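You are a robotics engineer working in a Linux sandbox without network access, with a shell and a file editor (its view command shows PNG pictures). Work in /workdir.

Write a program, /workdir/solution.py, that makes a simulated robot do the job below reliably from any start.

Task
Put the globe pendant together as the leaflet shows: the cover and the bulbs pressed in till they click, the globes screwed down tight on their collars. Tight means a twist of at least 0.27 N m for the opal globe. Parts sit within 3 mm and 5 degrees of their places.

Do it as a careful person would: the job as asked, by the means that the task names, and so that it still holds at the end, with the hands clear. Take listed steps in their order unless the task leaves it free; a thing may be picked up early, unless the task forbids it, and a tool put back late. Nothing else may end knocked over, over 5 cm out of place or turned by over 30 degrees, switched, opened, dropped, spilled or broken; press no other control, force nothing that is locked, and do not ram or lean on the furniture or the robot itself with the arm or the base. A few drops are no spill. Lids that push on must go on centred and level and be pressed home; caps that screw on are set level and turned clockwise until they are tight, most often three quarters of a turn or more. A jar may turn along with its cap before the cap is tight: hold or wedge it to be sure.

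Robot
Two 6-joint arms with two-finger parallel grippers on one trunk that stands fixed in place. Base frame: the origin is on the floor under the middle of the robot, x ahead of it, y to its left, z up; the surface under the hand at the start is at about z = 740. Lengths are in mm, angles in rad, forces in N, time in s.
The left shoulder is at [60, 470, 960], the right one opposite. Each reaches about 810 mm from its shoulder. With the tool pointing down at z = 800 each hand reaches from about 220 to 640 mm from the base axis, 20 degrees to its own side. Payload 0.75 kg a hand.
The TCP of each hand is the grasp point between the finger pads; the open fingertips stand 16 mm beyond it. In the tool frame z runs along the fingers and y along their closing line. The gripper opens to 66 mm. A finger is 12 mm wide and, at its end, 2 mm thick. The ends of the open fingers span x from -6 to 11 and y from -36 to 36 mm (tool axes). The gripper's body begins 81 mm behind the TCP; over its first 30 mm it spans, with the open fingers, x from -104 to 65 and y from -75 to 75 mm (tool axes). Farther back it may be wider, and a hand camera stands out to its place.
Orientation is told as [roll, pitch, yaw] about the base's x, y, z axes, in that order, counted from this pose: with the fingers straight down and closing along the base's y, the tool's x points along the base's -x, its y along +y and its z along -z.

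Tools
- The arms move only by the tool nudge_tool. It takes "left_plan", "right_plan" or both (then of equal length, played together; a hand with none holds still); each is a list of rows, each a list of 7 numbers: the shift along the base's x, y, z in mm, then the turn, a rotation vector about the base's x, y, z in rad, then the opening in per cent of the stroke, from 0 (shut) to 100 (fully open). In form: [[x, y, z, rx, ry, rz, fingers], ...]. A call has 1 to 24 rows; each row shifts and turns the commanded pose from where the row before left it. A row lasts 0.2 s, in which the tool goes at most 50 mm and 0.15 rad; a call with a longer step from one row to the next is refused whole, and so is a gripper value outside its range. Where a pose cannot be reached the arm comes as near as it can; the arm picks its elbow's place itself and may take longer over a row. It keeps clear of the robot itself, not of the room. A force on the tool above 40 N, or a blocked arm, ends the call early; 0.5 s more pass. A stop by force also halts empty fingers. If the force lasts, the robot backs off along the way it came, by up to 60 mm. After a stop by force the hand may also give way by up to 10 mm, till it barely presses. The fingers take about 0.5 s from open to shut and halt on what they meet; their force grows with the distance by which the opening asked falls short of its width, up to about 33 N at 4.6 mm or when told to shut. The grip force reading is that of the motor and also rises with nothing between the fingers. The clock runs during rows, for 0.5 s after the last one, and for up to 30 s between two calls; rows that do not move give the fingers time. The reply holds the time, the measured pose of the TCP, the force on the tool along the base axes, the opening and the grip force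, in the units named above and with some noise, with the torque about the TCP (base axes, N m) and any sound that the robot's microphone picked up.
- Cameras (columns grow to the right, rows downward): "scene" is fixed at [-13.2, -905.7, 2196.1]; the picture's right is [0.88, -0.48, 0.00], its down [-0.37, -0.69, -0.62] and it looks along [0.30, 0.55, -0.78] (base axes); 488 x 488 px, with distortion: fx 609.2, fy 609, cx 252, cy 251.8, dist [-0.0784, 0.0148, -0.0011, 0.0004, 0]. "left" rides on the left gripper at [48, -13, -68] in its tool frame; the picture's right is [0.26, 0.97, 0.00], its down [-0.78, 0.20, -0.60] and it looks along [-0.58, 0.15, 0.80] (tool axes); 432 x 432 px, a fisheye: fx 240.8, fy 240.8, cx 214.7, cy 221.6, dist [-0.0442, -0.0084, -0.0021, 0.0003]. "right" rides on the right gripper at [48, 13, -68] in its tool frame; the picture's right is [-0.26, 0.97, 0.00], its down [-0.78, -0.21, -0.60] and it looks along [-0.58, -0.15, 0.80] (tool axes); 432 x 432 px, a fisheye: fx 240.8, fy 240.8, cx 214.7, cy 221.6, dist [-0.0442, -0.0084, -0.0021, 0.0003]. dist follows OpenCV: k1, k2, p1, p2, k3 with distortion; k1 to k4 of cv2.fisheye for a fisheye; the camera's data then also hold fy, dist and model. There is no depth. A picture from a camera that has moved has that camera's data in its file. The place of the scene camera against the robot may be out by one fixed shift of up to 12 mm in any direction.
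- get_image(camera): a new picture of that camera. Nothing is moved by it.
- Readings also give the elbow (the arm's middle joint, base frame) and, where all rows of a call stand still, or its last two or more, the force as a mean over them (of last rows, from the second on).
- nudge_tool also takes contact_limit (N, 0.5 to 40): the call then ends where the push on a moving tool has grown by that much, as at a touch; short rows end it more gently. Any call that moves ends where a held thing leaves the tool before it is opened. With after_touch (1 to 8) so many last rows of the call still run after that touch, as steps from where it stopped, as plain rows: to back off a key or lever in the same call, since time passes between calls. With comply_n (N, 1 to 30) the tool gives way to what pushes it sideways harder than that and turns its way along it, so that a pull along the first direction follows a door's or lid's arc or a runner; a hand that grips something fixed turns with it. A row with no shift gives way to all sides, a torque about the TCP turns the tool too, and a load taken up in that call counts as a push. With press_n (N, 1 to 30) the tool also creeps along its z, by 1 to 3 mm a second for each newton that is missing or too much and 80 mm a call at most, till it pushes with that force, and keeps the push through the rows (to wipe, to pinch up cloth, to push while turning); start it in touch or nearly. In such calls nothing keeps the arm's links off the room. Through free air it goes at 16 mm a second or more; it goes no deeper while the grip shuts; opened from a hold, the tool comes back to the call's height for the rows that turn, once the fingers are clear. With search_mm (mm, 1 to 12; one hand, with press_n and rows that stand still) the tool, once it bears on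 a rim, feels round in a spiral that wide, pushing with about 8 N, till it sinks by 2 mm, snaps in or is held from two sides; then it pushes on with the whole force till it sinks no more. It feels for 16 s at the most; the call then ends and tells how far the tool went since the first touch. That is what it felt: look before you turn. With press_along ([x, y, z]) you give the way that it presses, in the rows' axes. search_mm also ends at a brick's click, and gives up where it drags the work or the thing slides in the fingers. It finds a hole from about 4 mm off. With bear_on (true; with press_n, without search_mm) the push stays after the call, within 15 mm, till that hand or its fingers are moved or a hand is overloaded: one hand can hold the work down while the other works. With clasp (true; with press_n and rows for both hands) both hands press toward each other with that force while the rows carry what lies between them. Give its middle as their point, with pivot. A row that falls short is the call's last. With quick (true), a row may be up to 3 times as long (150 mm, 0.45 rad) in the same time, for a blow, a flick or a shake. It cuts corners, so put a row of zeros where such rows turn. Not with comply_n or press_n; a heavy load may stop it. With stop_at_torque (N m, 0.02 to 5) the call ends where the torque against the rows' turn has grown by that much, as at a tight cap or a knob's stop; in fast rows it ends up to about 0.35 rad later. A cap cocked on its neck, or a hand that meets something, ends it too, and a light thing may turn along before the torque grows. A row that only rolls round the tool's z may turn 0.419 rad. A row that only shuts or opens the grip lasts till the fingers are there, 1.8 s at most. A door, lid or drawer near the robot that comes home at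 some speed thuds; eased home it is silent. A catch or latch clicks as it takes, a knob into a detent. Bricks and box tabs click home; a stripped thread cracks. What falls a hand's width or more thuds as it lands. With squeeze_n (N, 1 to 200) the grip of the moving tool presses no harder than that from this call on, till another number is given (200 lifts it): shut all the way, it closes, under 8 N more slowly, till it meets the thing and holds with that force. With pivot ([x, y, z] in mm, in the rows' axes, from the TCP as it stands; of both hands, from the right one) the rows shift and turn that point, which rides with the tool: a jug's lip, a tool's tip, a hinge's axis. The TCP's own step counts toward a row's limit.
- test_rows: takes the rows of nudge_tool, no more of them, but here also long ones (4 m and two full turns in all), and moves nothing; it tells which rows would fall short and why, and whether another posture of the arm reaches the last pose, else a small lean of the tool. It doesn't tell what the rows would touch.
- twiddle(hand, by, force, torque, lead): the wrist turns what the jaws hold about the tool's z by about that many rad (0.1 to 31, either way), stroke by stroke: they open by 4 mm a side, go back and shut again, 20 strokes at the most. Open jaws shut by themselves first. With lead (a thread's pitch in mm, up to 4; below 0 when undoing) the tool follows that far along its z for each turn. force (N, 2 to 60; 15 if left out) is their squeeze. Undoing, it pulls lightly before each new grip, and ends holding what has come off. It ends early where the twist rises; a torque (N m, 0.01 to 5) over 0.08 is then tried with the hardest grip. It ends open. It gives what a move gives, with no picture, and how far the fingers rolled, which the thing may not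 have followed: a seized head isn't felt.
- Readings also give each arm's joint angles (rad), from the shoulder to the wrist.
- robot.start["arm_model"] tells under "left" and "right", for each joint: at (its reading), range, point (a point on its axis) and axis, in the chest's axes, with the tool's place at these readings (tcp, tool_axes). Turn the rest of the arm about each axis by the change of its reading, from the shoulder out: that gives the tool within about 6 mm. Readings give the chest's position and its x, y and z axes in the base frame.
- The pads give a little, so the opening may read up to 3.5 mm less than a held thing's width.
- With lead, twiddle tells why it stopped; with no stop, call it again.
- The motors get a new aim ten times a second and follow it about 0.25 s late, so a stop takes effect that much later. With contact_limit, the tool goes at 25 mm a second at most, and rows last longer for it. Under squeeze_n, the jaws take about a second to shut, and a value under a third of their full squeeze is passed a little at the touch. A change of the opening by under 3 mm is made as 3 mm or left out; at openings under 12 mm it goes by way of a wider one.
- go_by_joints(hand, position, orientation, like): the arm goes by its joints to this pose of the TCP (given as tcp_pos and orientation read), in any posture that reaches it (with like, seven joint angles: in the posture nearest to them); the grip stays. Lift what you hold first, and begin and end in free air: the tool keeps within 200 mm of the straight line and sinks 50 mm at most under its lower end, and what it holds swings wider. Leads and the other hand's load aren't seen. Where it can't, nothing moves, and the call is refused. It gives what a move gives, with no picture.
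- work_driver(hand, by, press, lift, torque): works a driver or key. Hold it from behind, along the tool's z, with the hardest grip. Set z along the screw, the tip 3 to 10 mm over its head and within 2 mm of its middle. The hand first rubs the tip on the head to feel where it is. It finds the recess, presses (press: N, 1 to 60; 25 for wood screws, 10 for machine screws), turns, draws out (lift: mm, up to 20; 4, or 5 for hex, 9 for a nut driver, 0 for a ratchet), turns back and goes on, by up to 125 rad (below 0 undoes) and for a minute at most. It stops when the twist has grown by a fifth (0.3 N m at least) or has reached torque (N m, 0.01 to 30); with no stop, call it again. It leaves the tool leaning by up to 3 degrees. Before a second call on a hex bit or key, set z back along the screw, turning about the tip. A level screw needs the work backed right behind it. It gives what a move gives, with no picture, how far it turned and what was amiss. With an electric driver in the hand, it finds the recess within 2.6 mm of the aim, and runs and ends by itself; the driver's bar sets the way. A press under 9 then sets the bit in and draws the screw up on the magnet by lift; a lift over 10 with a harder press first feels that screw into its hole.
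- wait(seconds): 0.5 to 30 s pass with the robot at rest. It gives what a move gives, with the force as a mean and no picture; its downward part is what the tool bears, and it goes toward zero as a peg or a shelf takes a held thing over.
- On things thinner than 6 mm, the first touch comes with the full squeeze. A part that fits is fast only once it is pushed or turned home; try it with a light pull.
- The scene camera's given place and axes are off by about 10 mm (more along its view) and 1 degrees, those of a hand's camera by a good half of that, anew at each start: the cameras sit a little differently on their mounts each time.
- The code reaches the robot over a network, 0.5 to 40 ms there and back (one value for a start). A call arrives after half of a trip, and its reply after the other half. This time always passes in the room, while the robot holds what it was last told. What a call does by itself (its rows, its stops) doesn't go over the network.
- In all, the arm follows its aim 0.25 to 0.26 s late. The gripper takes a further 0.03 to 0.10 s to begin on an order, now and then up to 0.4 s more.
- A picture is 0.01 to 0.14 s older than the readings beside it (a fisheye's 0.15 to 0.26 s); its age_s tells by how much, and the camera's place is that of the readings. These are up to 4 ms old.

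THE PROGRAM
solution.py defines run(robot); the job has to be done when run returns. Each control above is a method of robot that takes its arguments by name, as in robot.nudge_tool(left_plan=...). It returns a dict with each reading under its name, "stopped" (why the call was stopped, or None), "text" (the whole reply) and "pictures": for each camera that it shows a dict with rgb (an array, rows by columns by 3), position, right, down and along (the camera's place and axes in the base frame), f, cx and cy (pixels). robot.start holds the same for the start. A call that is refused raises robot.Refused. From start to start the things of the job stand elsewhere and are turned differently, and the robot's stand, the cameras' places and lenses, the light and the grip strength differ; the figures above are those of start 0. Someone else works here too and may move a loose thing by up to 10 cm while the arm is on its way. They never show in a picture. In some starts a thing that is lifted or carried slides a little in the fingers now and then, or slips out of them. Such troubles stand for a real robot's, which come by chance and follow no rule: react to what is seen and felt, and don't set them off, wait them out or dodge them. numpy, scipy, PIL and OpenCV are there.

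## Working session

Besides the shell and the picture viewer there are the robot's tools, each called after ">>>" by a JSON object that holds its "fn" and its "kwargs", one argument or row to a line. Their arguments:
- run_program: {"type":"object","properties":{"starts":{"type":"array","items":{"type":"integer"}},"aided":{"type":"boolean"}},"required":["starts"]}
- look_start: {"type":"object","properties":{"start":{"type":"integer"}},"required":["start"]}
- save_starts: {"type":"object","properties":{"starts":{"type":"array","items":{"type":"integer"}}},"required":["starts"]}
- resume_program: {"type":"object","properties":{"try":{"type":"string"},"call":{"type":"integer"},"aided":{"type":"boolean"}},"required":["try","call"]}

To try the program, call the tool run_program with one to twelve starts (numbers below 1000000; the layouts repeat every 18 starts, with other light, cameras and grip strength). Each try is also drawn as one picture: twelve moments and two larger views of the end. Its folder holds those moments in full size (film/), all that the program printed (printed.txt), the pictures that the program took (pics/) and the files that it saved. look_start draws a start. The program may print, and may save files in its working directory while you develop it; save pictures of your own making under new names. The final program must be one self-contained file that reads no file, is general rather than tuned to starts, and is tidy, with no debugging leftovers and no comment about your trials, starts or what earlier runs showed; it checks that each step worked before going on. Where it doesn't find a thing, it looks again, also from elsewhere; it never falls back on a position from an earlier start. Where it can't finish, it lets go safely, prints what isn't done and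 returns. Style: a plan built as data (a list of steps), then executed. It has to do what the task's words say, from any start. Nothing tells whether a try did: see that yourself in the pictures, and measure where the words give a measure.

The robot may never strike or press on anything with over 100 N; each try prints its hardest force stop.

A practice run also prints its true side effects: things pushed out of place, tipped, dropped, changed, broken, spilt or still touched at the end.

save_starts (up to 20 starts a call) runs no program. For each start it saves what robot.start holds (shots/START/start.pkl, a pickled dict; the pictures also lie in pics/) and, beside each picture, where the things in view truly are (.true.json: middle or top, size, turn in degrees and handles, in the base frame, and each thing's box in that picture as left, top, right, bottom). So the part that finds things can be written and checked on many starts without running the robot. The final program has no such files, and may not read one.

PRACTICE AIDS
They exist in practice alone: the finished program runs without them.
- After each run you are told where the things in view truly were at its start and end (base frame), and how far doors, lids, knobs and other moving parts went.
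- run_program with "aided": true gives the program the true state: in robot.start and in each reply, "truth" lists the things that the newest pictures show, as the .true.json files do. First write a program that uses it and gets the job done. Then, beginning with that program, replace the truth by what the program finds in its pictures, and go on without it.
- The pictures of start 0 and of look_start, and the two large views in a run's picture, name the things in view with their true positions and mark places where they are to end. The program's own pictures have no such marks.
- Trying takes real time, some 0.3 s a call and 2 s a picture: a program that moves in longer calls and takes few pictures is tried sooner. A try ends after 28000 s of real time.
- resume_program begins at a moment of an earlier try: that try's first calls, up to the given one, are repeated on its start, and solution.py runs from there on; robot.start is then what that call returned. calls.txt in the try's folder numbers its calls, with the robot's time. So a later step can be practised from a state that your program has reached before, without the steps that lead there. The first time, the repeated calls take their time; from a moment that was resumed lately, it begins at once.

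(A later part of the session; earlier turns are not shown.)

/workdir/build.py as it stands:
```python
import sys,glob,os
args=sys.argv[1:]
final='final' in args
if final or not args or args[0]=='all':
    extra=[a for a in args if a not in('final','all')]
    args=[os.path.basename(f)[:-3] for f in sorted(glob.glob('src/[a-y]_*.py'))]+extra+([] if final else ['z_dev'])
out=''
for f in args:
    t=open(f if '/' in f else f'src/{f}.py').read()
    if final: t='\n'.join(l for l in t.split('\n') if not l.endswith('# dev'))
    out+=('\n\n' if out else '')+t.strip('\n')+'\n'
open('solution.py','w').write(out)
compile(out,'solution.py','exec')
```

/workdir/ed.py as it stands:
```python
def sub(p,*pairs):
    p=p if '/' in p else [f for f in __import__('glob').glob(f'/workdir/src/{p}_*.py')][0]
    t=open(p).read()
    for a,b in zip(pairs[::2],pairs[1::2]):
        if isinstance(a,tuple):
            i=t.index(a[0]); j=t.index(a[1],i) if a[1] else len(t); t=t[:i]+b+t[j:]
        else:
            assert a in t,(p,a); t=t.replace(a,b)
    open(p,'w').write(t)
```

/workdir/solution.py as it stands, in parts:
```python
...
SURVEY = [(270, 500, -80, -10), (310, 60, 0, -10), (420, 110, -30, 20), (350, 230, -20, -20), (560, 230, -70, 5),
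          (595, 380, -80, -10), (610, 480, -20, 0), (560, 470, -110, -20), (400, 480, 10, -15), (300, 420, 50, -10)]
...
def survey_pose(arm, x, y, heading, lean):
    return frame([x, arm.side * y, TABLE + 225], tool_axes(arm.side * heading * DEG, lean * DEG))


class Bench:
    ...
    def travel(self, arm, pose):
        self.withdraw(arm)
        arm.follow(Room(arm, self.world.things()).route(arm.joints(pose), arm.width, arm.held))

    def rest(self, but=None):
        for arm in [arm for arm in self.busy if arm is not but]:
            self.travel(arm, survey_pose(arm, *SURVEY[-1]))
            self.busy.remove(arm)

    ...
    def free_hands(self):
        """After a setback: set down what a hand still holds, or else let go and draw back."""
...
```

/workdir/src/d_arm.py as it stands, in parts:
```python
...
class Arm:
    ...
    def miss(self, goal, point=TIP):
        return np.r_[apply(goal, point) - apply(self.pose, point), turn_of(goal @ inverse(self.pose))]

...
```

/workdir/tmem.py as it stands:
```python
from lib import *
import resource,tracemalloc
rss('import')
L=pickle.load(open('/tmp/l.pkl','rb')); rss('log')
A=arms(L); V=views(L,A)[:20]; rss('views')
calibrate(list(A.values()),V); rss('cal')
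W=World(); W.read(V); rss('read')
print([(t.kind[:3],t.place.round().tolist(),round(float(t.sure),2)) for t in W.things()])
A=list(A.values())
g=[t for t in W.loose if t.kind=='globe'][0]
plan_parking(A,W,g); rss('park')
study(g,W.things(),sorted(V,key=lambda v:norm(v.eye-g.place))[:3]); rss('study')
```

```bash
cd /workdir && cat src/j_job.py
```

```text
# ----------------------------------------------------------------------------------------------------- the job

CLICKING = ("cover", "bulb")
THREAD_TURN, THREAD_DROP = 745 * DEG, 4.5
TIGHT = 0.27  # N m


class Twister:
    """A hand that screws a globe down, in strokes from a first heading of the tool to a last one."""

    def __init__(self, arm, centre, lean, first, last):
        self.arm, self.centre, self.lean, self.first, self.last = arm, centre, lean, first, last
        self.turned, self.twists = 0.0, [0.15]

    def heading_of(self, pose):
        middle = (self.first + self.last) / 2
        return middle + wrap(bearing(pose[:, 1]) - np.pi / 2 - middle)

    def pose(self, heading, rise=0.0):
        return pinned(self.centre + rise * UP, tool_axes(heading, self.lean), TWIST_POINT)

    def swing_to(self, heading):
        poses = [self.pose(passed, SWING_RISE) for passed in np.linspace(self.heading_of(self.arm.pose), heading)]
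        self.arm.glide(shifted(self.arm.pose, self.arm.miss(poses[0])[2] * UP), speed=80)
        self.arm.glide(*poses, speed=170)

    def find_globe(self):
        """Look where the globe is now, since the canopy may slide under a stroke."""
        views = [self.arm.look().altered(leniency=0.3)]
        fit = max((Fit(views, globe_outline, frame(self.centre), doubts(8, 1), reaches)
                   for reaches in ((8, 4, 2), (20, 10, 4, 2), (40, 20, 10, 4, 2))), key=lambda fit: fit.sure)
        note("   globe at", fit.place - self.centre, fit.support, fit.seen, true("globe", fit.place))  # dev
        if fit.support < 0.4:
            raise Setback("the globe is not under the fingers")
        self.centre[:2] = fit.place[:2]

    def excess(self, readings=1):
        """By how much the last twists all exceeded that of the free turning, which is the joints' own friction."""
        return min(self.twists[-readings:]) - min(np.median(self.twists), 0.2)

    def stroke(self):
        """Grip the globe, turn it and let go; tell whether it would not turn further."""
        arm, heading, stuck, earlier = self.arm, self.first, False, len(self.twists)
        self.swing_to(heading)
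        self.find_globe()
        if arm.lower(self.pose(heading), TWIST_POINT, gate=16, across=1.5) > 4:
            raise Setback("the fingers did not get round the globe")
        arm.grip(0)
        if arm.width < 52:
            raise Setback("the fingers did not take the globe")
        rise = -arm.miss(self.pose(heading), TWIST_POINT)[2]
        while not stuck and heading > self.last and arm.width > 53.5:
            step = min(heading - self.last, (4 + 10 * ramp(self.excess(), 0.35, 0.05)) * DEG)
            heading, self.turned = max(heading - step, self.last), self.turned + step
            rise -= step * THREAD_DROP / THREAD_TURN
            arm.glide(self.pose(heading, rise), force=-5 * UP, point=TWIST_POINT)
            self.twists.append(arm.moment[2])
            note("   turn %.0f" % (self.turned / DEG), arm.moment[2], arm.width, arm.force, true("globe", self.centre))  # dev
            stuck = self.excess() > 1.8 * TIGHT or (len(self.twists) >= earlier + 4 and self.excess(4) > 1.25 * TIGHT)
        arm.glide(arm.pose, speed=60)
        arm.grip(STROKE)
        return stuck

    def tighten(self):
        """Go on till the globe is tight. A stop that comes early or softly has to be met again in a new grip."""
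        stops = 0
        for _ in range(int(4 * THREAD_TURN / (self.first - self.last)) + 4):
            stops = stops + 1 if self.stroke() else 0
            if stops > (self.turned < 0.9 * THREAD_TURN or self.excess() < 1.8 * TIGHT):
                return
        raise Setback("the globe does not get tight")


class Job(Bench):
    def __init__(self, robot):
        super().__init__(robot)
        self.to_pull = 2 * self.arms
        self.in_doubt = {}  # seats that have to be looked at, and whether a part that is found there counts as fitted

    def first_parking(self, parts, **manner):
        return first_of(plan_parking(self.arms, self.world, part, **manner) for part in parts)

    def draw_canopy(self):
        """Draw one side of the canopy a little toward the robot, or first clear a part out of its way."""
        world, way = self.world, np.array([-28.0, 0, 0])
        swept = Solids([Thing("canopy", shifted(world.canopy.pose, 0.9 * (2 - len(self.to_pull) % 2) * way))])
        in_way = [part for part in world.loose if swept.gap(part.place) < max(WIDTHS[part.kind]) / 2 + 12]
        if move := self.first_parking(in_way):
            return self.carry(move)
        arm = self.to_pull[0] if self.to_pull and not in_way else None
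        if not arm or not (visits := plan_pull(arm, world, way)):
            if arm and (move := self.first_parking(part for part in world.loose if swept.gap(part.place) < 70)):
                return self.carry(move)
            raise Setback("a part is out of reach")
        self.to_pull.remove(arm)
        self.spot_canopy(self.look_from(arm, visits[0].way_out[1]))
        arm.grip(visits[0].opening)
        arm.way_out = visits[0].way_out
        arm.glide(arm.way_out[0], shifted(visits[0].pose, 3 * UP), speed=60)
        arm.lower(visits[0].pose, across=1.5)
        arm.grip(0)
        stem = apply(inverse(world.canopy.pose) @ arm.pose, TIP)
        for share in np.minimum(np.arange(1, 13) / 5, 1):
            arm.glide(shifted(visits[0].pose, share * way), speed=30, force=np.array([-7.0, 0, 0]) * share ** 0.3)
            arm.strain = arm.bend(arm.q, [-7.0, 0, 0], TIP) if share == 1 else arm.strain
            note("   pull", arm.miss(visits[1].pose)[:3], arm.force, arm.width, true("canopy", world.canopy.place))  # dev
            if arm.miss(visits[1].pose)[0] > -2:
                break
        arm.glide(arm.pose, speed=40)
        pivot = apply(world.canopy.pose, [-2.6 * stem[0], 0, 0])
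        spin = bearing(apply(arm.pose, TIP) - pivot) - bearing(apply(world.canopy.pose, stem) - pivot)
        world.canopy.pose = pinned(apply(arm.pose, TIP), rot(2, spin) @ world.canopy.pose[:3, :3], stem)
        self.release(arm, visits[1])
        self.withdraw(arm)
        self.spot_canopy(arm.look(), leeway=10)
        note("PULLED", world.canopy.place, bearing(world.canopy.pose[:, 0]) / DEG, true("canopy", world.canopy.place))  # dev

    def make_room(self):
        """Bring parts to the front that the hands could not reach past the canopy when their turn comes."""
        world, order = self.world, list(SEATS)
        for _ in range(24):
            stranded = [part for part in world.loose if not can_pick(self.arms, part, [
                world.canopy, *world.holders, *(Thing(kind, world.seat(kind, number))
                                                for kind in order[:order.index(part.kind) + 1]
                                                for number in range(len(SEATS[kind])))])]
            moves = [plan_parking(self.arms, world, part) for part in stranded]
            move = min(filter(None, moves), key=lambda move: move.pick.cost, default=None)
            note("stranded", [(p.kind, p.place, m and round(float(m.pick.cost), 1)) for p, m in zip(stranded, moves)])  # dev
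            if self.to_pull and (len(self.to_pull) % 2 or not all(move and move.pick.cost < 9 for move in moves)):
                self.draw_canopy()
            elif move:
                self.carry(move)
            else:
                return

    def next_move(self, kind, number):
        """The next move toward filling a seat, and whether it goes to the seat; else it goes to a free place."""
        world, seat = self.world, self.world.seat(kind, number)
        parts = [part for part in world.loose if part.kind == kind]
        parts = [part for part in parts if norm(part.place - seat[:3, 3]) < 25] or parts
        parts.sort(key=lambda part: -part.place[1] * seat[1, 3])
        if not parts:
            raised = [part for part in world.loose if part.kind == "globe"
                      and part.place[2] - FOOT["globe"] > world.ground(part.place, part, 14) + 4]
            if move := self.first_parking(raised):
                return move, False
            raise Setback(f"no {kind} was found")
        on_seat = [part for part in world.loose if part.kind != kind and norm(part.place - seat[:3, 3]) < 45]
        if move := self.first_parking(on_seat):
            return move, False
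        moves = filter(None, (plan_fitting(self.arms, world, part, seat) for part in parts))
        if not (move := min(moves, key=lambda move: max(move.cost, 5) - 2 * move.part.inspected, default=None)):
            return first_of(self.detours(sorted(parts, key=lambda part: not part.inspected), seat)), False
        if move.put.cost > 3.5 or move.cost > 10:
            if handover := self.first_parking([part for part in parts if not part.parkings], seat=seat):
                return handover, False
        return move, True

    def detours(self, parts, seat):
        """Moves that may help one of the parts to the seat, the likeliest first; None for each that cannot be made."""
        arms, world, cleared = self.arms, self.world, self.world.without(self.world.loose)
        fresh = [part for part in parts if not part.parkings or tilt(part.pose) > 0.2]
        for part in parts:
            if part not in fresh and (move := plan_fitting(arms, cleared, part, seat)):
                yield plan_clearing(arms, world, move)
        yield self.first_parking(fresh, seat=seat)
        yield self.first_parking([part for part in parts if 0 < part.parkings < 4], seat=seat)
        yield self.first_parking(fresh)
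        for part in parts:
            if move := plan_fitting(arms, cleared, part, seat) or plan_parking(arms, cleared, part, seat=seat):
                yield plan_clearing(arms, world, move)
        yield self.first_parking([part for part in parts if tilt(part.pose) > 0.5], slant=LYING)
        for place in [*(part.place for part in parts), seat[:3, 3]]:
            for other in sorted(world.loose, key=lambda other: norm(other.place - place)):
                if 0 < norm(other.place - place) < 130 and other.parkings < 2:
                    yield plan_parking(arms, world.reserving([place], 100), other)

    def fetch(self, kind, number):
        """End with a part in a hand that can take it to the seat."""
        for _ in range(16):
            move, to_seat = self.next_move(kind, number)
            if not move:
                self.draw_canopy()
            elif to_seat and (move.part.inspected or kind in ("cover", "collar")):
                self.pick(move)
                return move
            else:
                self.carry(move)
        raise Setback(f"no {kind} could be brought to its place")

    def aim(self, arm, view, planned, number):
        """The pose of the tool that seats the held part, by one picture of both; it is near the planned one."""
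        kind = arm.held.kind
        seat = self.spot_canopy(view, [self.spot_held(arm, view)]) @ frame(SEATS[kind][number])
        axes = swing((planned @ arm.held.pose)[:3, 2], UP) @ planned[:3, :3]
        if kind in ("cover", "bulb"):
            axes = rot(2, wrap(bearing(seat[:, 0]) - bearing(axes @ arm.held.pose[:3, 0]), np.pi)) @ axes
        goal = pinned(seat[:3, 3], axes, arm.held.place)
        mark("aim", kind, number, seat, arm.pose, arm.held.pose)  # dev
        q = arm.joints(goal)
        if (arm.held.sure < 0.3 or apart(arm.pose_at(q), goal) > 1 or norm(turn_of(goal @ inverse(planned))) > 25 * DEG
                or Room(arm, self.world.things()).hand_gap(q, arm.width) < -1):
            raise Setback(f"the {kind} has shifted too far in the fingers")
        return goal

    def enter(self, arm, goal, point, search):
        """Let the held part down from just over its seat; tell whether it went in."""
        kind = arm.held.kind
        depth = {"cover": 10, "collar": 10, "bulb": 5.5, "globe": 6.3}[kind]
        if depth < arm.lower(goal, point, HOLDS[kind].rise + 2, 0.6 if kind == "bulb" else 0.9) < 22 and search:
            arm.feel_about(search)
            note("   SEARCH", arm.miss(goal, point)[:3], [l for l in REC.log[-1][2]["text"].split("\n") if "touch" in l or "sank" in l], true(kind, apply(goal, arm.held.place)))  # dev
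        return -arm.miss(goal, point)[2] < depth

    def press_home(self, arm, point):
        """Bear down ever harder till the part clicks, keeping the fingers straight over its foot."""
        q, force, aside = arm.q, 2, np.zeros(3)
        for _ in range(16):
            miss = arm.miss(arm.pose_at(q))[:3]
            force = max(force + 4 - 7 * ramp(norm(miss[:2]), 1, 3), 6)
            aside[:2] = np.clip(aside[:2] + 0.9 * miss[:2], -7, 7)
            if arm.has_clicked or force > 34 or norm(arm.force) > 31 or miss[2] > 6:
                break
            arm.bear(q, aside - force * UP, point)
            note("   push", int(force), arm.miss(arm.pose_at(q))[:3], aside[:2], arm.force, arm.heard, true(arm.held.kind, apply(arm.pose, arm.held.place)))  # dev

    def insert(self, arm, visit, number):
        """Bring the held part onto its seat, and press it home if it is one that clicks."""
        kind = arm.held.kind
        visit = visit._replace(way_out=shifted(np.array(visit.way_out), (visit.pose - visit.way_out[0])[:3, 3] * LEVEL))
        goal = self.aim(arm, self.look_from(arm, visit.way_out[1]), visit.pose, number)
        for search in (3, 3, 5) if kind in CLICKING else (0, 0, 4):
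            self.withdraw(arm)
            arm.way_out = moved_to(visit, goal).way_out
            arm.glide(between(*arm.way_out, 0.25 if kind == "collar" else 0.1), speed=80)
            goal = self.aim(arm, arm.look(), visit.pose, number)
            arm.way_out, foot = moved_to(visit, goal).way_out, apply(arm.held.pose, -FOOT[kind] * UP)
            arm.glide(arm.way_out[0], speed=60)
            entered = self.enter(arm, goal, foot, search)
            if entered and kind in CLICKING:
                self.press_home(arm, foot)
            arm.relax()
            if kind == "globe" and "pop" in arm.heard:
                raise Setback("the globe has pushed the bulb out")
            if arm.has_clicked if kind in CLICKING else entered:
                return
            arm.held.sure = 0.0
        raise arm.mishap(f"the {kind} did not go in")

    def is_seated(self, view, kind, number, height):
        """Whether a picture shows a part on its seat, or at most so high over it; the world takes note of it."""
        world = self.world
        world.fitted.pop((kind, number), None)
        seat = self.spot_canopy(view, [Thing(kind, world.seat(kind, number))], 6) @ frame(SEATS[kind][number])
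        world.loose = [part for part in world.loose if part.kind != kind or norm(part.place - seat[:3, 3]) > 35]
        for doubt, reaches in (doubts(0.3, 4, 1, 2), (6, 3, 2)), (doubts(3, 4, 8, 8), (14, 8, 4, 2)):
            fit = max((fit_thing(Thing(kind, shifted(seat, rise * UP)), world.things(), [view.altered(leniency=0.4)],
                                 doubt, reaches, SEATED[kind]) for rise in (0, 4, 8, 12, 17)), key=lambda fit: fit.sure)
            off = fit.place - seat[:3, 3]
            note("CHECK", kind, number, off, "tilt", tilt(fit.pose) / DEG, fit.support, fit.seen, true(kind, seat[:3, 3]))  # dev
            if fit.support > 0.36 and norm(off[:2]) < 2.5 and -4 < off[2] < height + 3:
                if self.in_doubt[kind, number]:
                    world.fitted[kind, number] = np.clip(off[2], 0, height)
                    del self.in_doubt[kind, number]
                else:
                    world.loose.append(Thing(kind, seat, inspected=True))
                return True
        if fit.support > 0.5:
            world.loose.append(Thing(kind, fit.pose))
        return False

    def examine(self, kind, number, height):
        """Look at a seat from close by, with room left for whatever may be on it."""
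        seat, world = self.world.seat(kind, number), self.world
        world.loose += [Thing(kind, shifted(seat, rise * UP)) for rise in (0, 15)]
        arm, visit = plan_vantage(self.arms, world, seat[:3, 3], 75 if kind == "globe" else 55, 35 * DEG)
        if not arm:
            raise Setback(f"there is no room to look at the {kind}")
        self.look_from(arm, visit.way_out[1])
        return self.is_seated(self.look_closely(arm, visit), kind, number, height)

    def check_seat(self, arm, kind, number, height):
        if not self.is_seated(arm.look(), kind, number, height) and not self.examine(kind, number, height):
            raise Setback(f"the {kind} does not sit right")

    def fit(self, kind, number):
        """Fetch a part and set it on its seat, unless it is there already."""
        height = THREAD_DROP * (kind == "globe")
        if kind == "globe":
            self.fit("bulb", number)
        if (kind, number) in self.in_doubt:
            self.examine(kind, number, height)
        if (kind, number) in self.world.fitted:
            return
        move = self.fetch(kind, number)
        arm, arm.heard = move.arm, ""
        self.in_doubt.pop((kind, number), None)
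        try:
            self.insert(arm, move.put, number)
        except Setback:
            if not arm.spans(kind) and apart(arm.pose, move.put.pose) < 90:
                self.in_doubt[kind, number] = kind not in CLICKING
            if not arm.has_clicked:
                raise
        finally:
            if kind == "globe" and "pop" in arm.heard:
                self.in_doubt["bulb", number] = False
        self.world.fitted[kind, number], self.in_doubt[kind, number] = height, True
        self.release(arm, move.put)
        if kind in CLICKING and arm.has_clicked:
            del self.in_doubt[kind, number]
        else:
            self.check_seat(arm, kind, number, height)

    def screw(self, number):
        self.fit("globe", number)
        if not (plan := plan_strokes(self.arms, self.world, number)):
            raise Setback("there is no room to turn the globe")
        arm, lean, first, last, visit = plan
        note("STROKES", arm.hand, lean / DEG, (first - last) / DEG)  # dev
        centre = apply(self.spot_canopy(self.look_from(arm, visit.way_out[1])), SEATS["globe"][number])
        hand = Twister(arm, centre + THREAD_DROP / 2 * UP, lean, first, last)
        arm.grip(STROKE)
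        arm.way_out = moved_to(visit, hand.pose(hand.heading_of(visit.pose))).way_out
        arm.glide(shifted(arm.way_out[0], 10 * UP), speed=80)
        self.in_doubt["globe", number] = True
        try:
            hand.tighten()
        finally:
            arm.grip(STROKE)
            hand.swing_to(hand.heading_of(visit.pose))
        self.withdraw(arm)
        self.check_seat(arm, "globe", number, 0)
        print(f"Globe {number + 1} is tight, at a twist of {hand.excess():.2f} N m.")

    def stand_clear(self):
        self.free_hands()
        self.rest()

    def attempt(self, step):
        """Do a step, looking at the table anew after each setback; tell whether it was done."""
        for count in range(7):
            try:
                if count and step.action is not Job.stand_clear:
                    self.free_hands()
                    self.survey()
                note("STEP", step.words)  # dev
                step.action(self, *step.arguments)
                return True
            except (Setback, ValueError, cv2.error) as setback:
                note("SETBACK", setback)  # dev
                print(f"While trying to {step.words}: {setback}.")
        return False


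Step = namedtuple("Step", "words action arguments", defaults=[()])
STAND_CLEAR = Step("take the hands clear", Job.stand_clear)
PLAN = [
    Step("find the parts", Job.survey),
    Step("press the cover on", Job.fit, ("cover", 0)),
    Step("bring the other parts within reach", Job.make_room),
    *(Step(f"set collar {n + 1} on", Job.fit, ("collar", n)) for n in range(4)),
    *(Step(f"press bulb {n + 1} in", Job.fit, ("bulb", n)) for n in range(4)),
    *(step for n in range(4) for step in (Step(f"set globe {n + 1} on", Job.fit, ("globe", n)),
                                          Step(f"screw globe {n + 1} tight", Job.screw, (n,)))),
    STAND_CLEAR,
]


def run(robot):
    job = Job(robot)
    for index, step in enumerate(PLAN):
        if not job.attempt(step):
            job.attempt(STAND_CLEAR)
            print("Not done: " + "; ".join(step.words for step in PLAN[index:-1] or PLAN[-1:]) + ".")
            return
    print("The pendant is put together.")
```

```bash
cd /workdir && cp -r src src_bak5 && cat > /tmp/e1.py <<'EOF'
from ed import sub
sub('d', "        for _ in range(12):\n            if self.miss(start, point)[2] > -0.25:", "        for _ in range(22):\n            if self.miss(start, point)[2] > -0.25:")
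sub('j', "for count in range(7):", "for count in range(10):")
sub('z', "_LIMIT = 6", "_LIMIT = 25")
EOF
PYTHONPATH=. python3 /tmp/e1.py && python3 build.py final && python3 tu.py; python3 build.py all && cat tmem.py && time python3 tmem.py
```

```text
undefined set()
2110 lines
from lib import *
import resource,tracemalloc
rss('import')
L=pickle.load(open('/tmp/l.pkl','rb')); rss('log')
A=arms(L); V=views(L,A)[:20]; rss('views')
calibrate(list(A.values()),V); rss('cal')
W=World(); W.read(V); rss('read')
print([(t.kind[:3],t.place.round().tolist(),round(float(t.sure),2)) for t in W.things()])
A=list(A.values())
g=[t for t in W.loose if t.kind=='globe'][0]
plan_parking(A,W,g); rss('park')
study(g,W.things(),sorted(V,key=lambda v:norm(v.eye-g.place))[:3]); rss('study')
import 93 93 cpu 0
log 106 107 cpu 0
views 349 349 cpu 1
cal 405 382 cpu 11
read 405 372 cpu 23
[('can', [578.0, -55.0, 740.0], 0.61), ('glo', [493.0, 263.0, 740.0], 0.87), ('bul', [463.0, -365.0, 740.0], 0.9), ('glo', [626.0, 247.0, 774.0], 0.9), ('glo', [542.0, 379.0, 774.0], 0.86), ('glo', [401.0, -18.0, 774.0], 0.85), ('glo', [362.0, 252.0, 774.0], 0.83), ('cov', [577.0, -312.0, 750.0], 0.83), ('col', [447.0, -9.0, 744.0], 0.88), ('col', [276.0, 65.0, 744.0], 0.86), ('col', [287.0, -301.0, 744.0], 0.85), ('col', [305.0, -154.0, 744.0], 0.81), ('bul', [469.0, -179.0, 761.0], 0.8), ('bul', [544.0, -406.0, 765.0], 0.77), ('bul', [393.0, -405.0, 761.0], 0.75), ('bul', [437.0, -461.0, 761.0], 0.57)]
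park 426 377 cpu 23
study 426 369 cpu 23
real	0m21.385s
user	0m22.925s
sys	0m0.351s
```

```bash
cd /workdir && cat tbo.py tbo2.py; cat tn.sh; nproc; free -g; df -h /workdir | tail -1
```

```text
from lib import *
G=[g for g in pickle.load(open('insp.pkl','rb')) if g['kind']=='bulb'][int(sys.argv[1])::2]; R=[]
for g in G:
    V,part,TH,T,ok=insp(g)
    if T is None or (not ok and g['tt']>5): continue
    if g['tt']<5: part.pose=frame(part.place)
    for n in range(1,len(V)+1):
        try: pose,cl=study(part,TH,V[:n])
        except Setback: continue
        part=Thing('bulb',pose if tilt(pose)>7*DEG else frame(pose[:3,3],swing(pose[:3,2],UP)@pose[:3,:3]))
        R.append((g['run'],g['js'][n-1],n,g['tt']>45,np.arccos(min(abs(pose[:3,0]@T[:3,0]),1))/DEG,np.arccos(min(pose[:3,2]@T[:3,2],1))/DEG,float(cl),getattr(orient_bulb,'ev',None),study.fit.support))
pickle.dump(R,open(f'bo{sys.argv[1]}.pkl','wb'))
import pickle,numpy as np
R=pickle.load(open('bo0.pkl','rb'))+pickle.load(open('bo1.pkl','rb'))
for ly in (0,1):
  for nm,sel in (('1',lambda n:n==1),('2+',lambda n:n>1)):
    r=[x for x in R if x[3]==ly and sel(x[2])]; ok=[x for x in r if x[4]<30 and x[5]<30]
    print('lying' if ly else 'up',nm,len(r),'right: clear pct',np.percentile([x[6] for x in ok],[5,25,50]).round(1),'spin err',np.percentile([x[4] for x in ok],[50,95]).round(1),'axis',np.percentile([x[5] for x in ok],[50,95]).round(1),'supp %.2f'%np.mean([x[8] for x in r]),'WRONG',[(x[0][1:3]+x[0][9:],x[1],round(x[6],1),int(x[5])) for x in r if x not in ok][:14])
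for ly in (0,1):
    r=[x for x in R if x[3]==ly and x[7] and x[5]<30]; E=np.array([np.array(x[7])*np.sign(sum(x[7]))*(1 if x[4]<45 else -1) for x in r])
    print('plain',np.percentile(E[:,0],[0,2,5,10,25,50,75]).round(1),'edge',np.percentile(E[:,1],[0,2,5,10,25,50,75]).round(1))
#!/bin/bash
# tn.sh 019_1 from to
f=runs/${1/_/_start}/notes.txt
grep -v "^    " $f | awk -v a=${2:-0} -v b=${3:-99999} '$1>=a && $1<=b' | grep -v "lower\|   turn\|spot \|push\| held\|canopy \[\|bundle\|  pull" | sed 's/array//g; s/  */ /g' | cut -c1-${W:-150}
2
               total        used        free      shared  buff/cache   available
Mem:               3           0           2           0           1           3
Swap:              0           0           0
/dev/vda        252G   11G   71G  14% /
```

>>> {"fn": "run_program", "kwargs": {
  "starts": [36,37,38,41,52],
  "aided": true
}}

```text
start 36: the program ran to its end; ended at 2226 s after 1708 calls; force stops 0; side effects: none; picture: runs/025_start36/film.png
truly, at the start (base frame, mm): pendant canopy middle [545.0, 8.0, 803.0], turned -93.0 degrees; brass collar middle [305.0, 156.0, 744.0], turned 113.0 degrees; brass collar middle [373.0, 60.0, 744.0], turned -79.0 degrees; brass collar middle [397.0, -59.0, 744.0], turned 50.0 degrees; brass collar middle [642.0, 98.0, 744.0], turned 86.0 degrees; terminal cover middle [707.0, -176.0, 750.0], turned 0.0 degrees; capsule bulb middle [336.0, 36.0, 747.0], turned -40.0 degrees; opal globe middle [568.0, 627.0, 765.0], turned -7.0 degrees; capsule bulb middle [682.0, -120.0, 761.0], turned 102.0 degrees; opal globe middle [383.0, 133.0, 772.0], turned -173.0 degrees; capsule bulb middle [445.0, -321.0, 761.0], turned 23.0 degrees; opal globe middle [687.0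, 412.0, 772.0], turned -137.0 degrees; capsule bulb middle [487.0, -282.0, 761.0], turned 174.0 degrees; opal globe middle [272.0, 396.0, 768.0], turned 23.0 degrees; globe holder middle [537.0, 347.0, 752.0], turned -112.0 degrees
truly, at the end (base frame, mm): pendant canopy middle [487.0, 3.0, 803.0], turned -95.0 degrees; brass collar middle [501.0, 153.0, 819.0], turned 61.0 degrees; brass collar middle [480.0, -57.0, 854.0], turned -106.0 degrees; brass collar middle [472.0, -147.0, 819.0], turned 38.0 degrees; brass collar middle [492.0, 63.0, 854.0], turned 36.0 degrees; terminal cover middle [487.0, 3.0, 766.0], turned -96.0 degrees; opal globe middle [492.0, 63.0, 891.0], turned -107.0 degrees; opal globe middle [473.0, -146.0, 856.0], turned 124.0 degrees; opal globe middle [501.0, 152.0, 856.0], turned -179.0 degrees; opal globe middle [481.0, -57.0, 891.0], turned -155.0 degrees; globe holder middle [537.0, 347.0, 752.0], turned -112.0 degrees; bulb holder middle [540.0, -320.0, 750.0], turned -90.0 degrees
While trying to press the cover on: things round a cover have moved.
Globe 1 is tight, at a twist of 0.56 N m.
Globe 2 is tight, at a twist of 0.52 N m.
Globe 3 is tight, at a twist of 0.56 N m.
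While trying to set globe 4 on: things round a globe have moved.
Globe 4 is tight, at a twist of 0.61 N m.
The pendant is put together.
real 3215 s, cpu 95 s, 1708 calls, 219 pics (301 s)

start 37: the program ran to its end; ended at 1983 s after 1577 calls; force stops 0; side effects: none; picture: runs/025_start37/film.png
truly, at the start (base frame, mm): pendant canopy middle [570.0, 0.0, 803.0], turned -90.0 degrees; brass collar middle [689.0, 129.0, 744.0], turned -162.0 degrees; brass collar middle [433.0, -174.0, 744.0], turned 29.0 degrees; brass collar middle [367.0, 269.0, 744.0], turned 164.0 degrees; brass collar middle [319.0, -210.0, 744.0], turned -85.0 degrees; terminal cover middle [448.0, 23.0, 750.0], turned -155.0 degrees; capsule bulb middle [625.0, -412.0, 761.0], turned -51.0 degrees; opal globe middle [687.0, 352.0, 772.0], turned -133.0 degrees; capsule bulb middle [356.0, -225.0, 761.0], turned -138.0 degrees; opal globe middle [555.0, 452.0, 772.0], turned 45.0 degrees; capsule bulb middle [675.0, -132.0, 761.0], turned 104.0 degrees; opal globe middle [344.0, 86.0, 768.0], turned 30.0 degrees; capsule bulb middle [387.0, -85.0, 761.0], turned 127.0 degrees; opal globe middle [671.0, 35.0, 772.0], turned 110.0 degrees; bulb holder middle [540.0, -320.0, 750.0], turned -90.0 degrees; globe holder middle [558.0, 294.0, 752.0], turned -89.0 degrees
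truly, at the end (base frame, mm): pendant canopy middle [520.0, 5.0, 803.0], turned -89.0 degrees; brass collar middle [519.0, 65.0, 854.0], turned -141.0 degrees; brass collar middle [521.0, -56.0, 854.0], turned -10.0 degrees; brass collar middle [517.0, 154.0, 819.0], turned 85.0 degrees; terminal cover middle [520.0, 5.0, 766.0], turned -89.0 degrees; opal globe middle [522.0, -55.0, 891.0], turned 119.0 degrees; opal globe middle [518.0, 155.0, 856.0], turned -45.0 degrees; opal globe middle [519.0, 65.0, 891.0], turned -127.0 degrees; bulb holder middle [540.0, -320.0, 750.0], turned -90.0 degrees; globe holder middle [558.0, 294.0, 752.0], turned -89.0 degrees
Globe 1 is tight, at a twist of 0.61 N m.
Globe 2 is tight, at a twist of 0.54 N m.
Globe 3 is tight, at a twist of 0.68 N m.
Globe 4 is tight, at a twist of 0.88 N m.
The pendant is put together.
real 3016 s, cpu 66 s, 1577 calls, 170 pics (235 s)

start 38: the program ran to its end; ended at 1974 s after 1634 calls; force stops 0; side effects: none; picture: runs/025_start38/film.png
truly, at the start (base frame, mm): pendant canopy middle [562.0, 60.0, 803.0], turned -103.0 degrees; brass collar middle [377.0, -81.0, 744.0], turned 108.0 degrees; brass collar middle [343.0, 192.0, 744.0], turned -68.0 degrees; brass collar middle [331.0, 117.0, 744.0], turned -58.0 degrees; brass collar middle [348.0, 314.0, 744.0], turned -101.0 degrees; terminal cover middle [254.0, -151.0, 750.0], turned 40.0 degrees; capsule bulb middle [409.0, -389.0, 761.0], turned 45.0 degrees; opal globe middle [408.0, 93.0, 772.0], turned -38.0 degrees; capsule bulb middle [570.0, -330.0, 761.0], turned -33.0 degrees; opal globe middle [580.0, 427.0, 786.0], turned -123.0 degrees; capsule bulb middle [413.0, -14.0, 761.0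], turned 19.0 degrees; opal globe middle [492.0, 329.0, 772.0], turned -105.0 degrees; capsule bulb middle [419.0, -193.0, 761.0], turned 98.0 degrees; bulb holder middle [490.0, -270.0, 750.0], turned -90.0 degrees
truly, at the end (base frame, mm): pendant canopy middle [557.0, 56.0, 803.0], turned -103.0 degrees; brass collar middle [524.0, -89.0, 819.0], turned 128.0 degrees; brass collar middle [569.0, 115.0, 854.0], turned 1.0 degrees; brass collar middle [543.0, -2.0, 854.0], turned -67.0 degrees; brass collar middle [589.0, 203.0, 819.0], turned -11.0 degrees; terminal cover middle [557.0, 56.0, 766.0], turned -103.0 degrees; opal globe middle [523.0, -90.0, 856.0], turned -71.0 degrees; opal globe middle [570.0, 115.0, 891.0], turned -64.0 degrees; opal globe middle [543.0, -2.0, 891.0], turned 99.0 degrees; opal globe middle [590.0, 203.0, 856.0], turned 110.0 degrees; bulb holder middle [490.0, -270.0, 750.0], turned -90.0 degrees; globe holder middle [588.0, 411.0, 752.0], turned -65.0 degrees
Globe 1 is tight, at a twist of 0.65 N m.
Globe 2 is tight, at a twist of 0.96 N m.
Globe 3 is tight, at a twist of 0.71 N m.
Globe 4 is tight, at a twist of 0.53 N m.
The pendant is put together.
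real 3044 s, cpu 56 s, 1634 calls, 163 pics (229 s)

start 41: the program ran to its end; ended at 2186 s after 1704 calls; force stops 0; side effects: none; picture: runs/025_start41/film.png
truly, at the start (base frame, mm): pendant canopy middle [520.0, -50.0, 803.0], turned -90.0 degrees; brass collar middle [351.0, -103.0, 744.0], turned -120.0 degrees; brass collar middle [625.0, -26.0, 744.0], turned 71.0 degrees; brass collar middle [327.0, 114.0, 744.0], turned -16.0 degrees; brass collar middle [407.0, 22.0, 744.0], turned 177.0 degrees; terminal cover middle [614.0, -297.0, 750.0], turned -56.0 degrees; capsule bulb middle [375.0, -250.0, 761.0], turned -141.0 degrees; opal globe middle [516.0, 400.0, 772.0], turned -76.0 degrees; capsule bulb middle [427.0, 58.0, 761.0], turned -76.0 degrees; opal globe middle [636.0, 302.0, 772.0], turned -142.0 degrees; capsule bulb middle [379.0, -216.0, 761.0], turned -72.0 degrees; opal globe middle [329.0, 69.0, 772.0], turned 7.0 degrees; capsule bulb middle [424.0, -352.0, 761.0], turned -98.0 degrees; opal globe middle [648.0, -210.0, 768.0], turned -35.0 degrees; bulb holder middle [460.0, -353.0, 750.0], turned -69.0 degrees; globe holder middle [495.0, 260.0, 752.0], turned -90.0 degrees
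truly, at the end (base frame, mm): pendant canopy middle [471.0, -50.0, 803.0], turned -89.0 degrees; brass collar middle [472.0, -109.0, 854.0], turned -130.0 degrees; brass collar middle [468.0, 100.0, 819.0], turned 97.0 degrees; brass collar middle [469.0, 11.0, 854.0], turned 33.0 degrees; brass collar middle [473.0, -200.0, 819.0], turned 148.0 degrees; terminal cover middle [471.0, -50.0, 766.0], turned -90.0 degrees; opal globe middle [468.0, 100.0, 856.0], turned -36.0 degrees; opal globe middle [471.0, -110.0, 891.0], turned -147.0 degrees; opal globe middle [473.0, -200.0, 856.0], turned -16.0 degrees; opal globe middle [470.0, 10.0, 891.0], turned 85.0 degrees; bulb holder middle [460.0, -353.0, 750.0], turned -69.0 degrees; globe holder middle [495.0, 260.0, 752.0], turned -90.0 degrees
While trying to set collar 4 on: things round a collar have moved.
Globe 1 is tight, at a twist of 0.61 N m.
Globe 2 is tight, at a twist of 0.50 N m.
Globe 3 is tight, at a twist of 0.51 N m.
Globe 4 is tight, at a twist of 0.55 N m.
The pendant is put together.
real 3203 s, cpu 88 s, 1704 calls, 201 pics (284 s)

start 52: the program ran to its end; ended at 2013 s after 1542 calls; force stops 0; side effects: none; picture: runs/025_start52/film.png
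truly, at the start (base frame, mm): pendant canopy middle [501.0, 12.0, 803.0], turned -93.0 degrees; brass collar middle [398.0, 72.0, 744.0], turned -31.0 degrees; brass collar middle [295.0, 47.0, 744.0], turned -48.0 degrees; brass collar middle [319.0, -144.0, 744.0], turned 53.0 degrees; brass collar middle [299.0, 194.0, 744.0], turned 93.0 degrees; terminal cover middle [604.0, -15.0, 750.0], turned 62.0 degrees; capsule bulb middle [577.0, -289.0, 761.0], turned 115.0 degrees; opal globe middle [621.0, 454.0, 772.0], turned -10.0 degrees; capsule bulb middle [601.0, -188.0, 761.0], turned 24.0 degrees; opal globe middle [340.0, 323.0, 772.0], turned -98.0 degrees; capsule bulb middle [541.0, -260.0, 761.0], turned 45.0 degrees; opal globe middle [623.0, 83.0, 772.0], turned 28.0 degrees; capsule bulb middle [438.0, -427.0, 761.0], turned 175.0 degrees; opal globe middle [640.0, 290.0, 772.0], turned -17.0 degrees; bulb holder middle [490.0, -320.0, 750.0], turned -90.0 degrees; globe holder middle [519.0, 323.0, 752.0], turned -86.0 degrees
truly, at the end (base frame, mm): pendant canopy middle [441.0, 5.0, 803.0], turned -94.0 degrees; brass collar middle [431.0, -145.0, 819.0], turned -64.0 degrees; brass collar middle [437.0, -54.0, 854.0], turned 116.0 degrees; brass collar middle [453.0, 155.0, 819.0], turned 172.0 degrees; terminal cover middle [441.0, 5.0, 766.0], turned -93.0 degrees; opal globe middle [452.0, 155.0, 856.0], turned -65.0 degrees; opal globe middle [446.0, 65.0, 891.0], turned -3.0 degrees; opal globe middle [431.0, -144.0, 856.0], turned 160.0 degrees; opal globe middle [437.0, -55.0, 891.0], turned -32.0 degrees; bulb holder middle [490.0, -320.0, 750.0], turned -90.0 degrees; globe holder middle [519.0, 323.0, 752.0], turned -86.0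 degrees
Globe 1 is tight, at a twist of 0.51 N m.
Globe 2 is tight, at a twist of 0.68 N m.
While trying to screw globe 3 tight: the fingers did not get round the globe.
Globe 3 is tight, at a twist of 0.53 N m.
Globe 4 is tight, at a twist of 0.55 N m.
The pendant is put together.
real 2937 s, cpu 80 s, 1542 calls, 184 pics (252 s)
```

View /workdir/runs/025_start37/film.png

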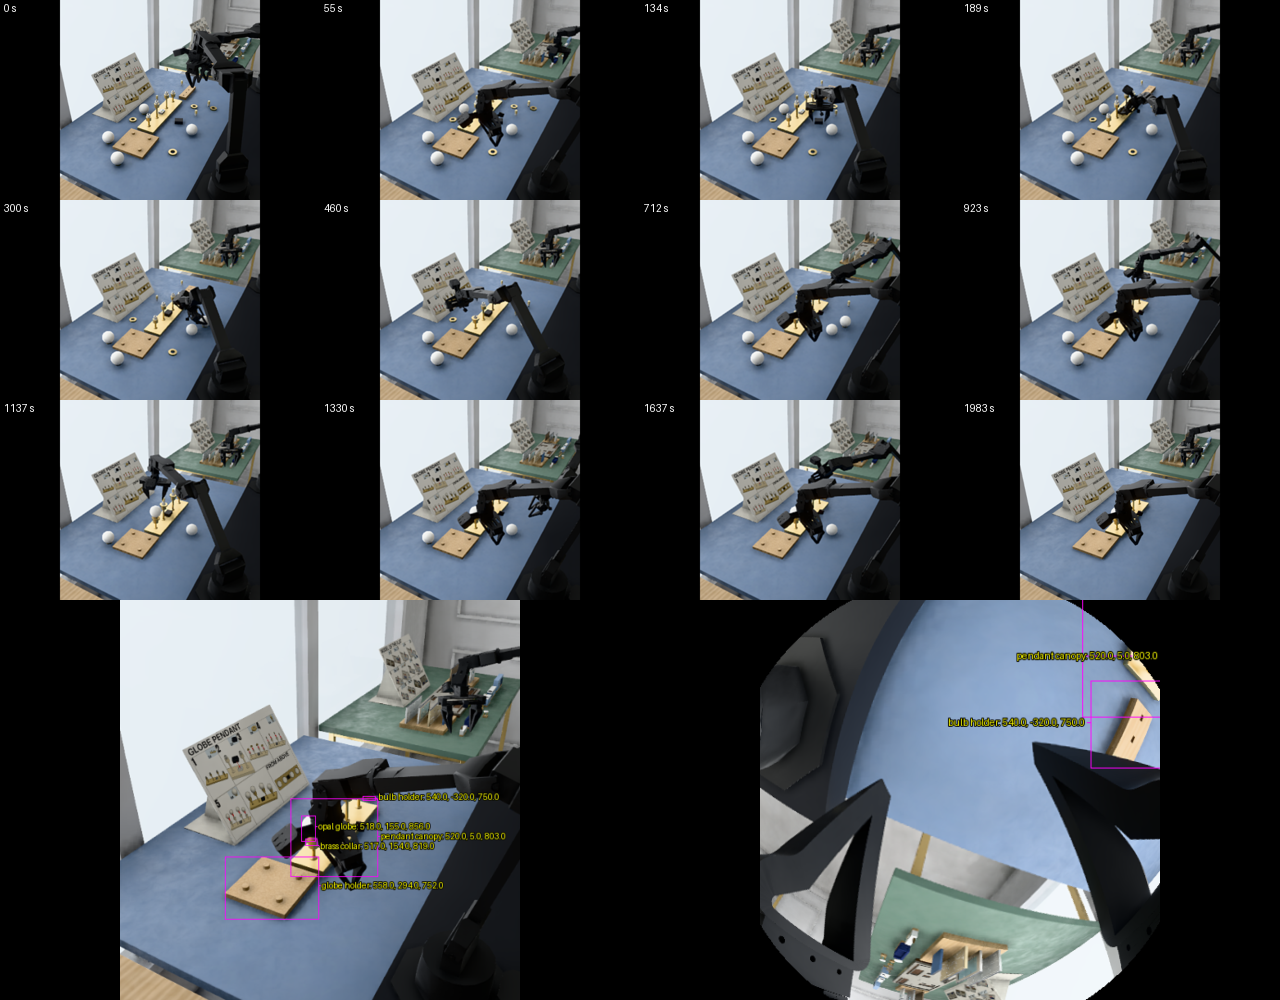

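```bash
cd /workdir && grep -n "SETBACK" runs/025_start52/notes.txt && n=$(grep -n "SETBACK" runs/025_start52/notes.txt | head -1 | cut -d: -f1) && sed -n "$((n-30)),$((n+1))p" runs/025_start52/notes.txt | cut -c1-170
```

```text
745:1194 SETBACK the fingers did not get round the globe
1149    turn 70 -0.09 58.30 [ 5.   5.  -0.4] TRUE [-2.2  1.6  1.6] y-88 t0
1150    turn 84 0.07 58.30 [5.8 6.  0. ] TRUE [-2.2  1.6  1.6] y-102 t0
1151    turn 98 0.04 58.30 [-4.9 -7.3  0.7] TRUE [-2.2  1.6  1.6] y-116 t0
1152    turn 112 0.08 58.30 [-2.4 -4.  -0.8] TRUE [-2.2  1.6  1.6] y-130 t0
1153    turn 126 0.05 58.30 [-6.  -8.7 -0.5] TRUE [-2.2  1.6  1.6] y-144 t0
1154    turn 140 0.08 58.30 [ -6.8 -10.5   0.3] TRUE [-2.2  1.6  0.6] y-158 t0
1155    turn 154 0.03 58.30 [ -8.2 -10.8  -0.1] TRUE [-2.2  1.6  0.6] y-171 t0
1156    turn 168 0.08 58.30 [-11.3 -15.    0.3] TRUE [-2.2  1.6  0.6] y175 t0
1157    turn 168 0.06 58.30 [-3.2 -6.1 -1.1] TRUE [-2.2  1.6  0.6] y174 t0
1164    globe at [-4.  -0.4  0.4] 0.95 0.98 TRUE [-1.1  2.   0.2] y174 t0
1165    lower [ -3.6   0.9 -14.1] [8.3 7.  1.2] 4.0
1166    lower [-1.4  0.8 -5.9] [12.4 10.6  1.1] 4.0
1167    lower [-0.3 -0.1 -1.7] [11.1  9.9  0.8] 4.0
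1168    lower [0.5 0.  1.2] [10.9  8.5  0.1] 2.0
1170    turn 182 0.10 56.50 [16.7 16.5  0.1] TRUE [-1.1  2.   0.6] y160 t0
1171    turn 196 0.14 56.50 [15.5 13.4  0.4] TRUE [-1.1  2.   0.6] y147 t0
1172    turn 209 0.10 56.50 [15.1 16.1  0.4] TRUE [-1.1  2.   0.6] y133 t0
1173    turn 223 0.06 56.30 [12.1 12.9 -1.1] TRUE [-1.1  2.   0.6] y119 t0
1174    turn 237 0.11 56.30 [13.4 14.5  0. ] TRUE [-2.1  2.   0.6] y105 t0
1175    turn 251 0.01 56.30 [10.2 10.6  0.6] TRUE [-2.1  2.   0.6] y91 t1
1176    turn 265 0.05 56.30 [-1.9 -3.8 -4.1] TRUE [-7.1  1.   0.6] y77 t1
1177    turn 279 0.02 56.30 [ -9.7 -11.   -0.9] TRUE [-6.1  1.   0.6] y63 t0
1178    turn 293 0.07 56.30 [ -9.3 -10.9   0.2] TRUE [-6.1  1.   0.6] y49 t0
1179    turn 307 0.07 56.10 [-11.6 -14.6  -1.9] TRUE [-6.1  1.   0.6] y36 t0
1180    turn 321 0.11 56.10 [-11.3 -13.4  -1.7] TRUE [-6.1  1.  -0.4] y22 t0
1181    turn 335 0.12 56.30 [-13.5 -16.4  -1.9] TRUE [-4.1  1.  -0.4] y8 t0
1182    turn 336 0.09 56.30 [-1.7 -2.3 -2.2] TRUE [-4.1  1.  -0.4] y8 t0
1189    globe at [-8.9 -2.  -0.4] 1.00 0.95 TRUE [-1.2  2.   1. ] y46 t0
1190    lower [ -3.6  -2.5 -19.4] [5.3 4.7 7. ] 4.0
1191    lower [-5.8  3.8 -5.2] [12.  10.2 -0.1] 4.0
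1194 SETBACK the fingers did not get round the globe
1258 SURVEY 
```

```bash
cd /workdir && cat > /tmp/e2.py <<'EOF'
from ed import sub
sub('j', "        self.free_hands()\n        self.rest()\n\n    def attempt", "        self.free_hands()\n        self.rest()\n        for arm in self.arms:\n            self.travel(arm, survey_pose(arm, *SURVEY[0]))\n\n    def attempt")
EOF
PYTHONPATH=. python3 /tmp/e2.py && python3 build.py final && python3 tu.py; grep -n "note(\|mark(\|true(\|REC\|dev" solution.py; python3 -m pyflakes solution.py 2>&1 | head; md5sum solution.py; cp solution.py final_v1.py; grep -n "#" solution.py | cut -c1-160
```

```text
undefined set()
2112 lines
python3.13: No module named pyflakes
0c1976f302c1cd06d0f2651fd4684a90  solution.py
32:# ---------------------------------------------------------------------------------------------------- geometry
180:# ------------------------------------------------------------------------------------------- shapes of things
262:# An outline is a list of (curve, material) pairs: seen from the eye, the material lies on the curve's left.
401:# Sections through a finger in the tool's axes: z, least and most x, inner and outer y from the pad.
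442:# ---------------------------------------------------------------------------------------------------- pictures
453:    leniency = 0.0  # how much more like the material than the thing itself its background may look
595:# -------------------------------------------------------------------------------------------------------- arms
598:FRICTION = 3.5  # N: what the force reading shows while a hand sinks through free air
795:# ---------------------------------------------------------------------------------------------- finding things
999:# The ways in which a part can lie: its axes and the height of its middle.
1132:                if kind == "bulb" and tilt(fit.pose) > 45 * DEG:  # bright edges and slits look much like a lying bulb
1149:# ------------------------------------------------------------------------------------------ parts from close by
1203:    score[1:][heights[1:] < -0.55] = -np.inf  # at rest a globe stands on its neck or lies on its side
1237:# ---------------------------------------------------------------------------------------------- planning moves
1239:# place: where the part is held. points: where in the tool that place may lie. lean: how the tool best leans when
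1240:# fitting it. rise: how far over its seat it hangs clear of it.
1249:TWIST_POINT = np.array([3.0, 0, 6])  # where in the tool the middle of a globe lies while it is screwed down
1287:        centres[..., :len(balls), 2] += 7 * (balls[:, 2] > 3)  # the fingertips may come close to what is under them
1289:        if centres[..., :len(balls), 0].min() < 260:  # the robot keeps well off its own base, by its readings
1395:        if part.kind == "bulb" and not fitting:  # on its flat base it topples unless the pads face the flat sides
1542:# ------------------------------------------------------------------------------------- looking about and carrying
1544:# Where a hand hovers to survey its half of the table: x, y outward, heading and lean in degrees. It rests at the last.
1712:        if part.kind == "bulb":  # the least jerk of the opening hand would topple it
1745:# ----------------------------------------------------------------------------------------------------- the job
1749:TIGHT = 0.27  # N m
1820:        self.in_doubt = {}  # seats that have to be looked at, and whether a part that is found there counts as fitted
```

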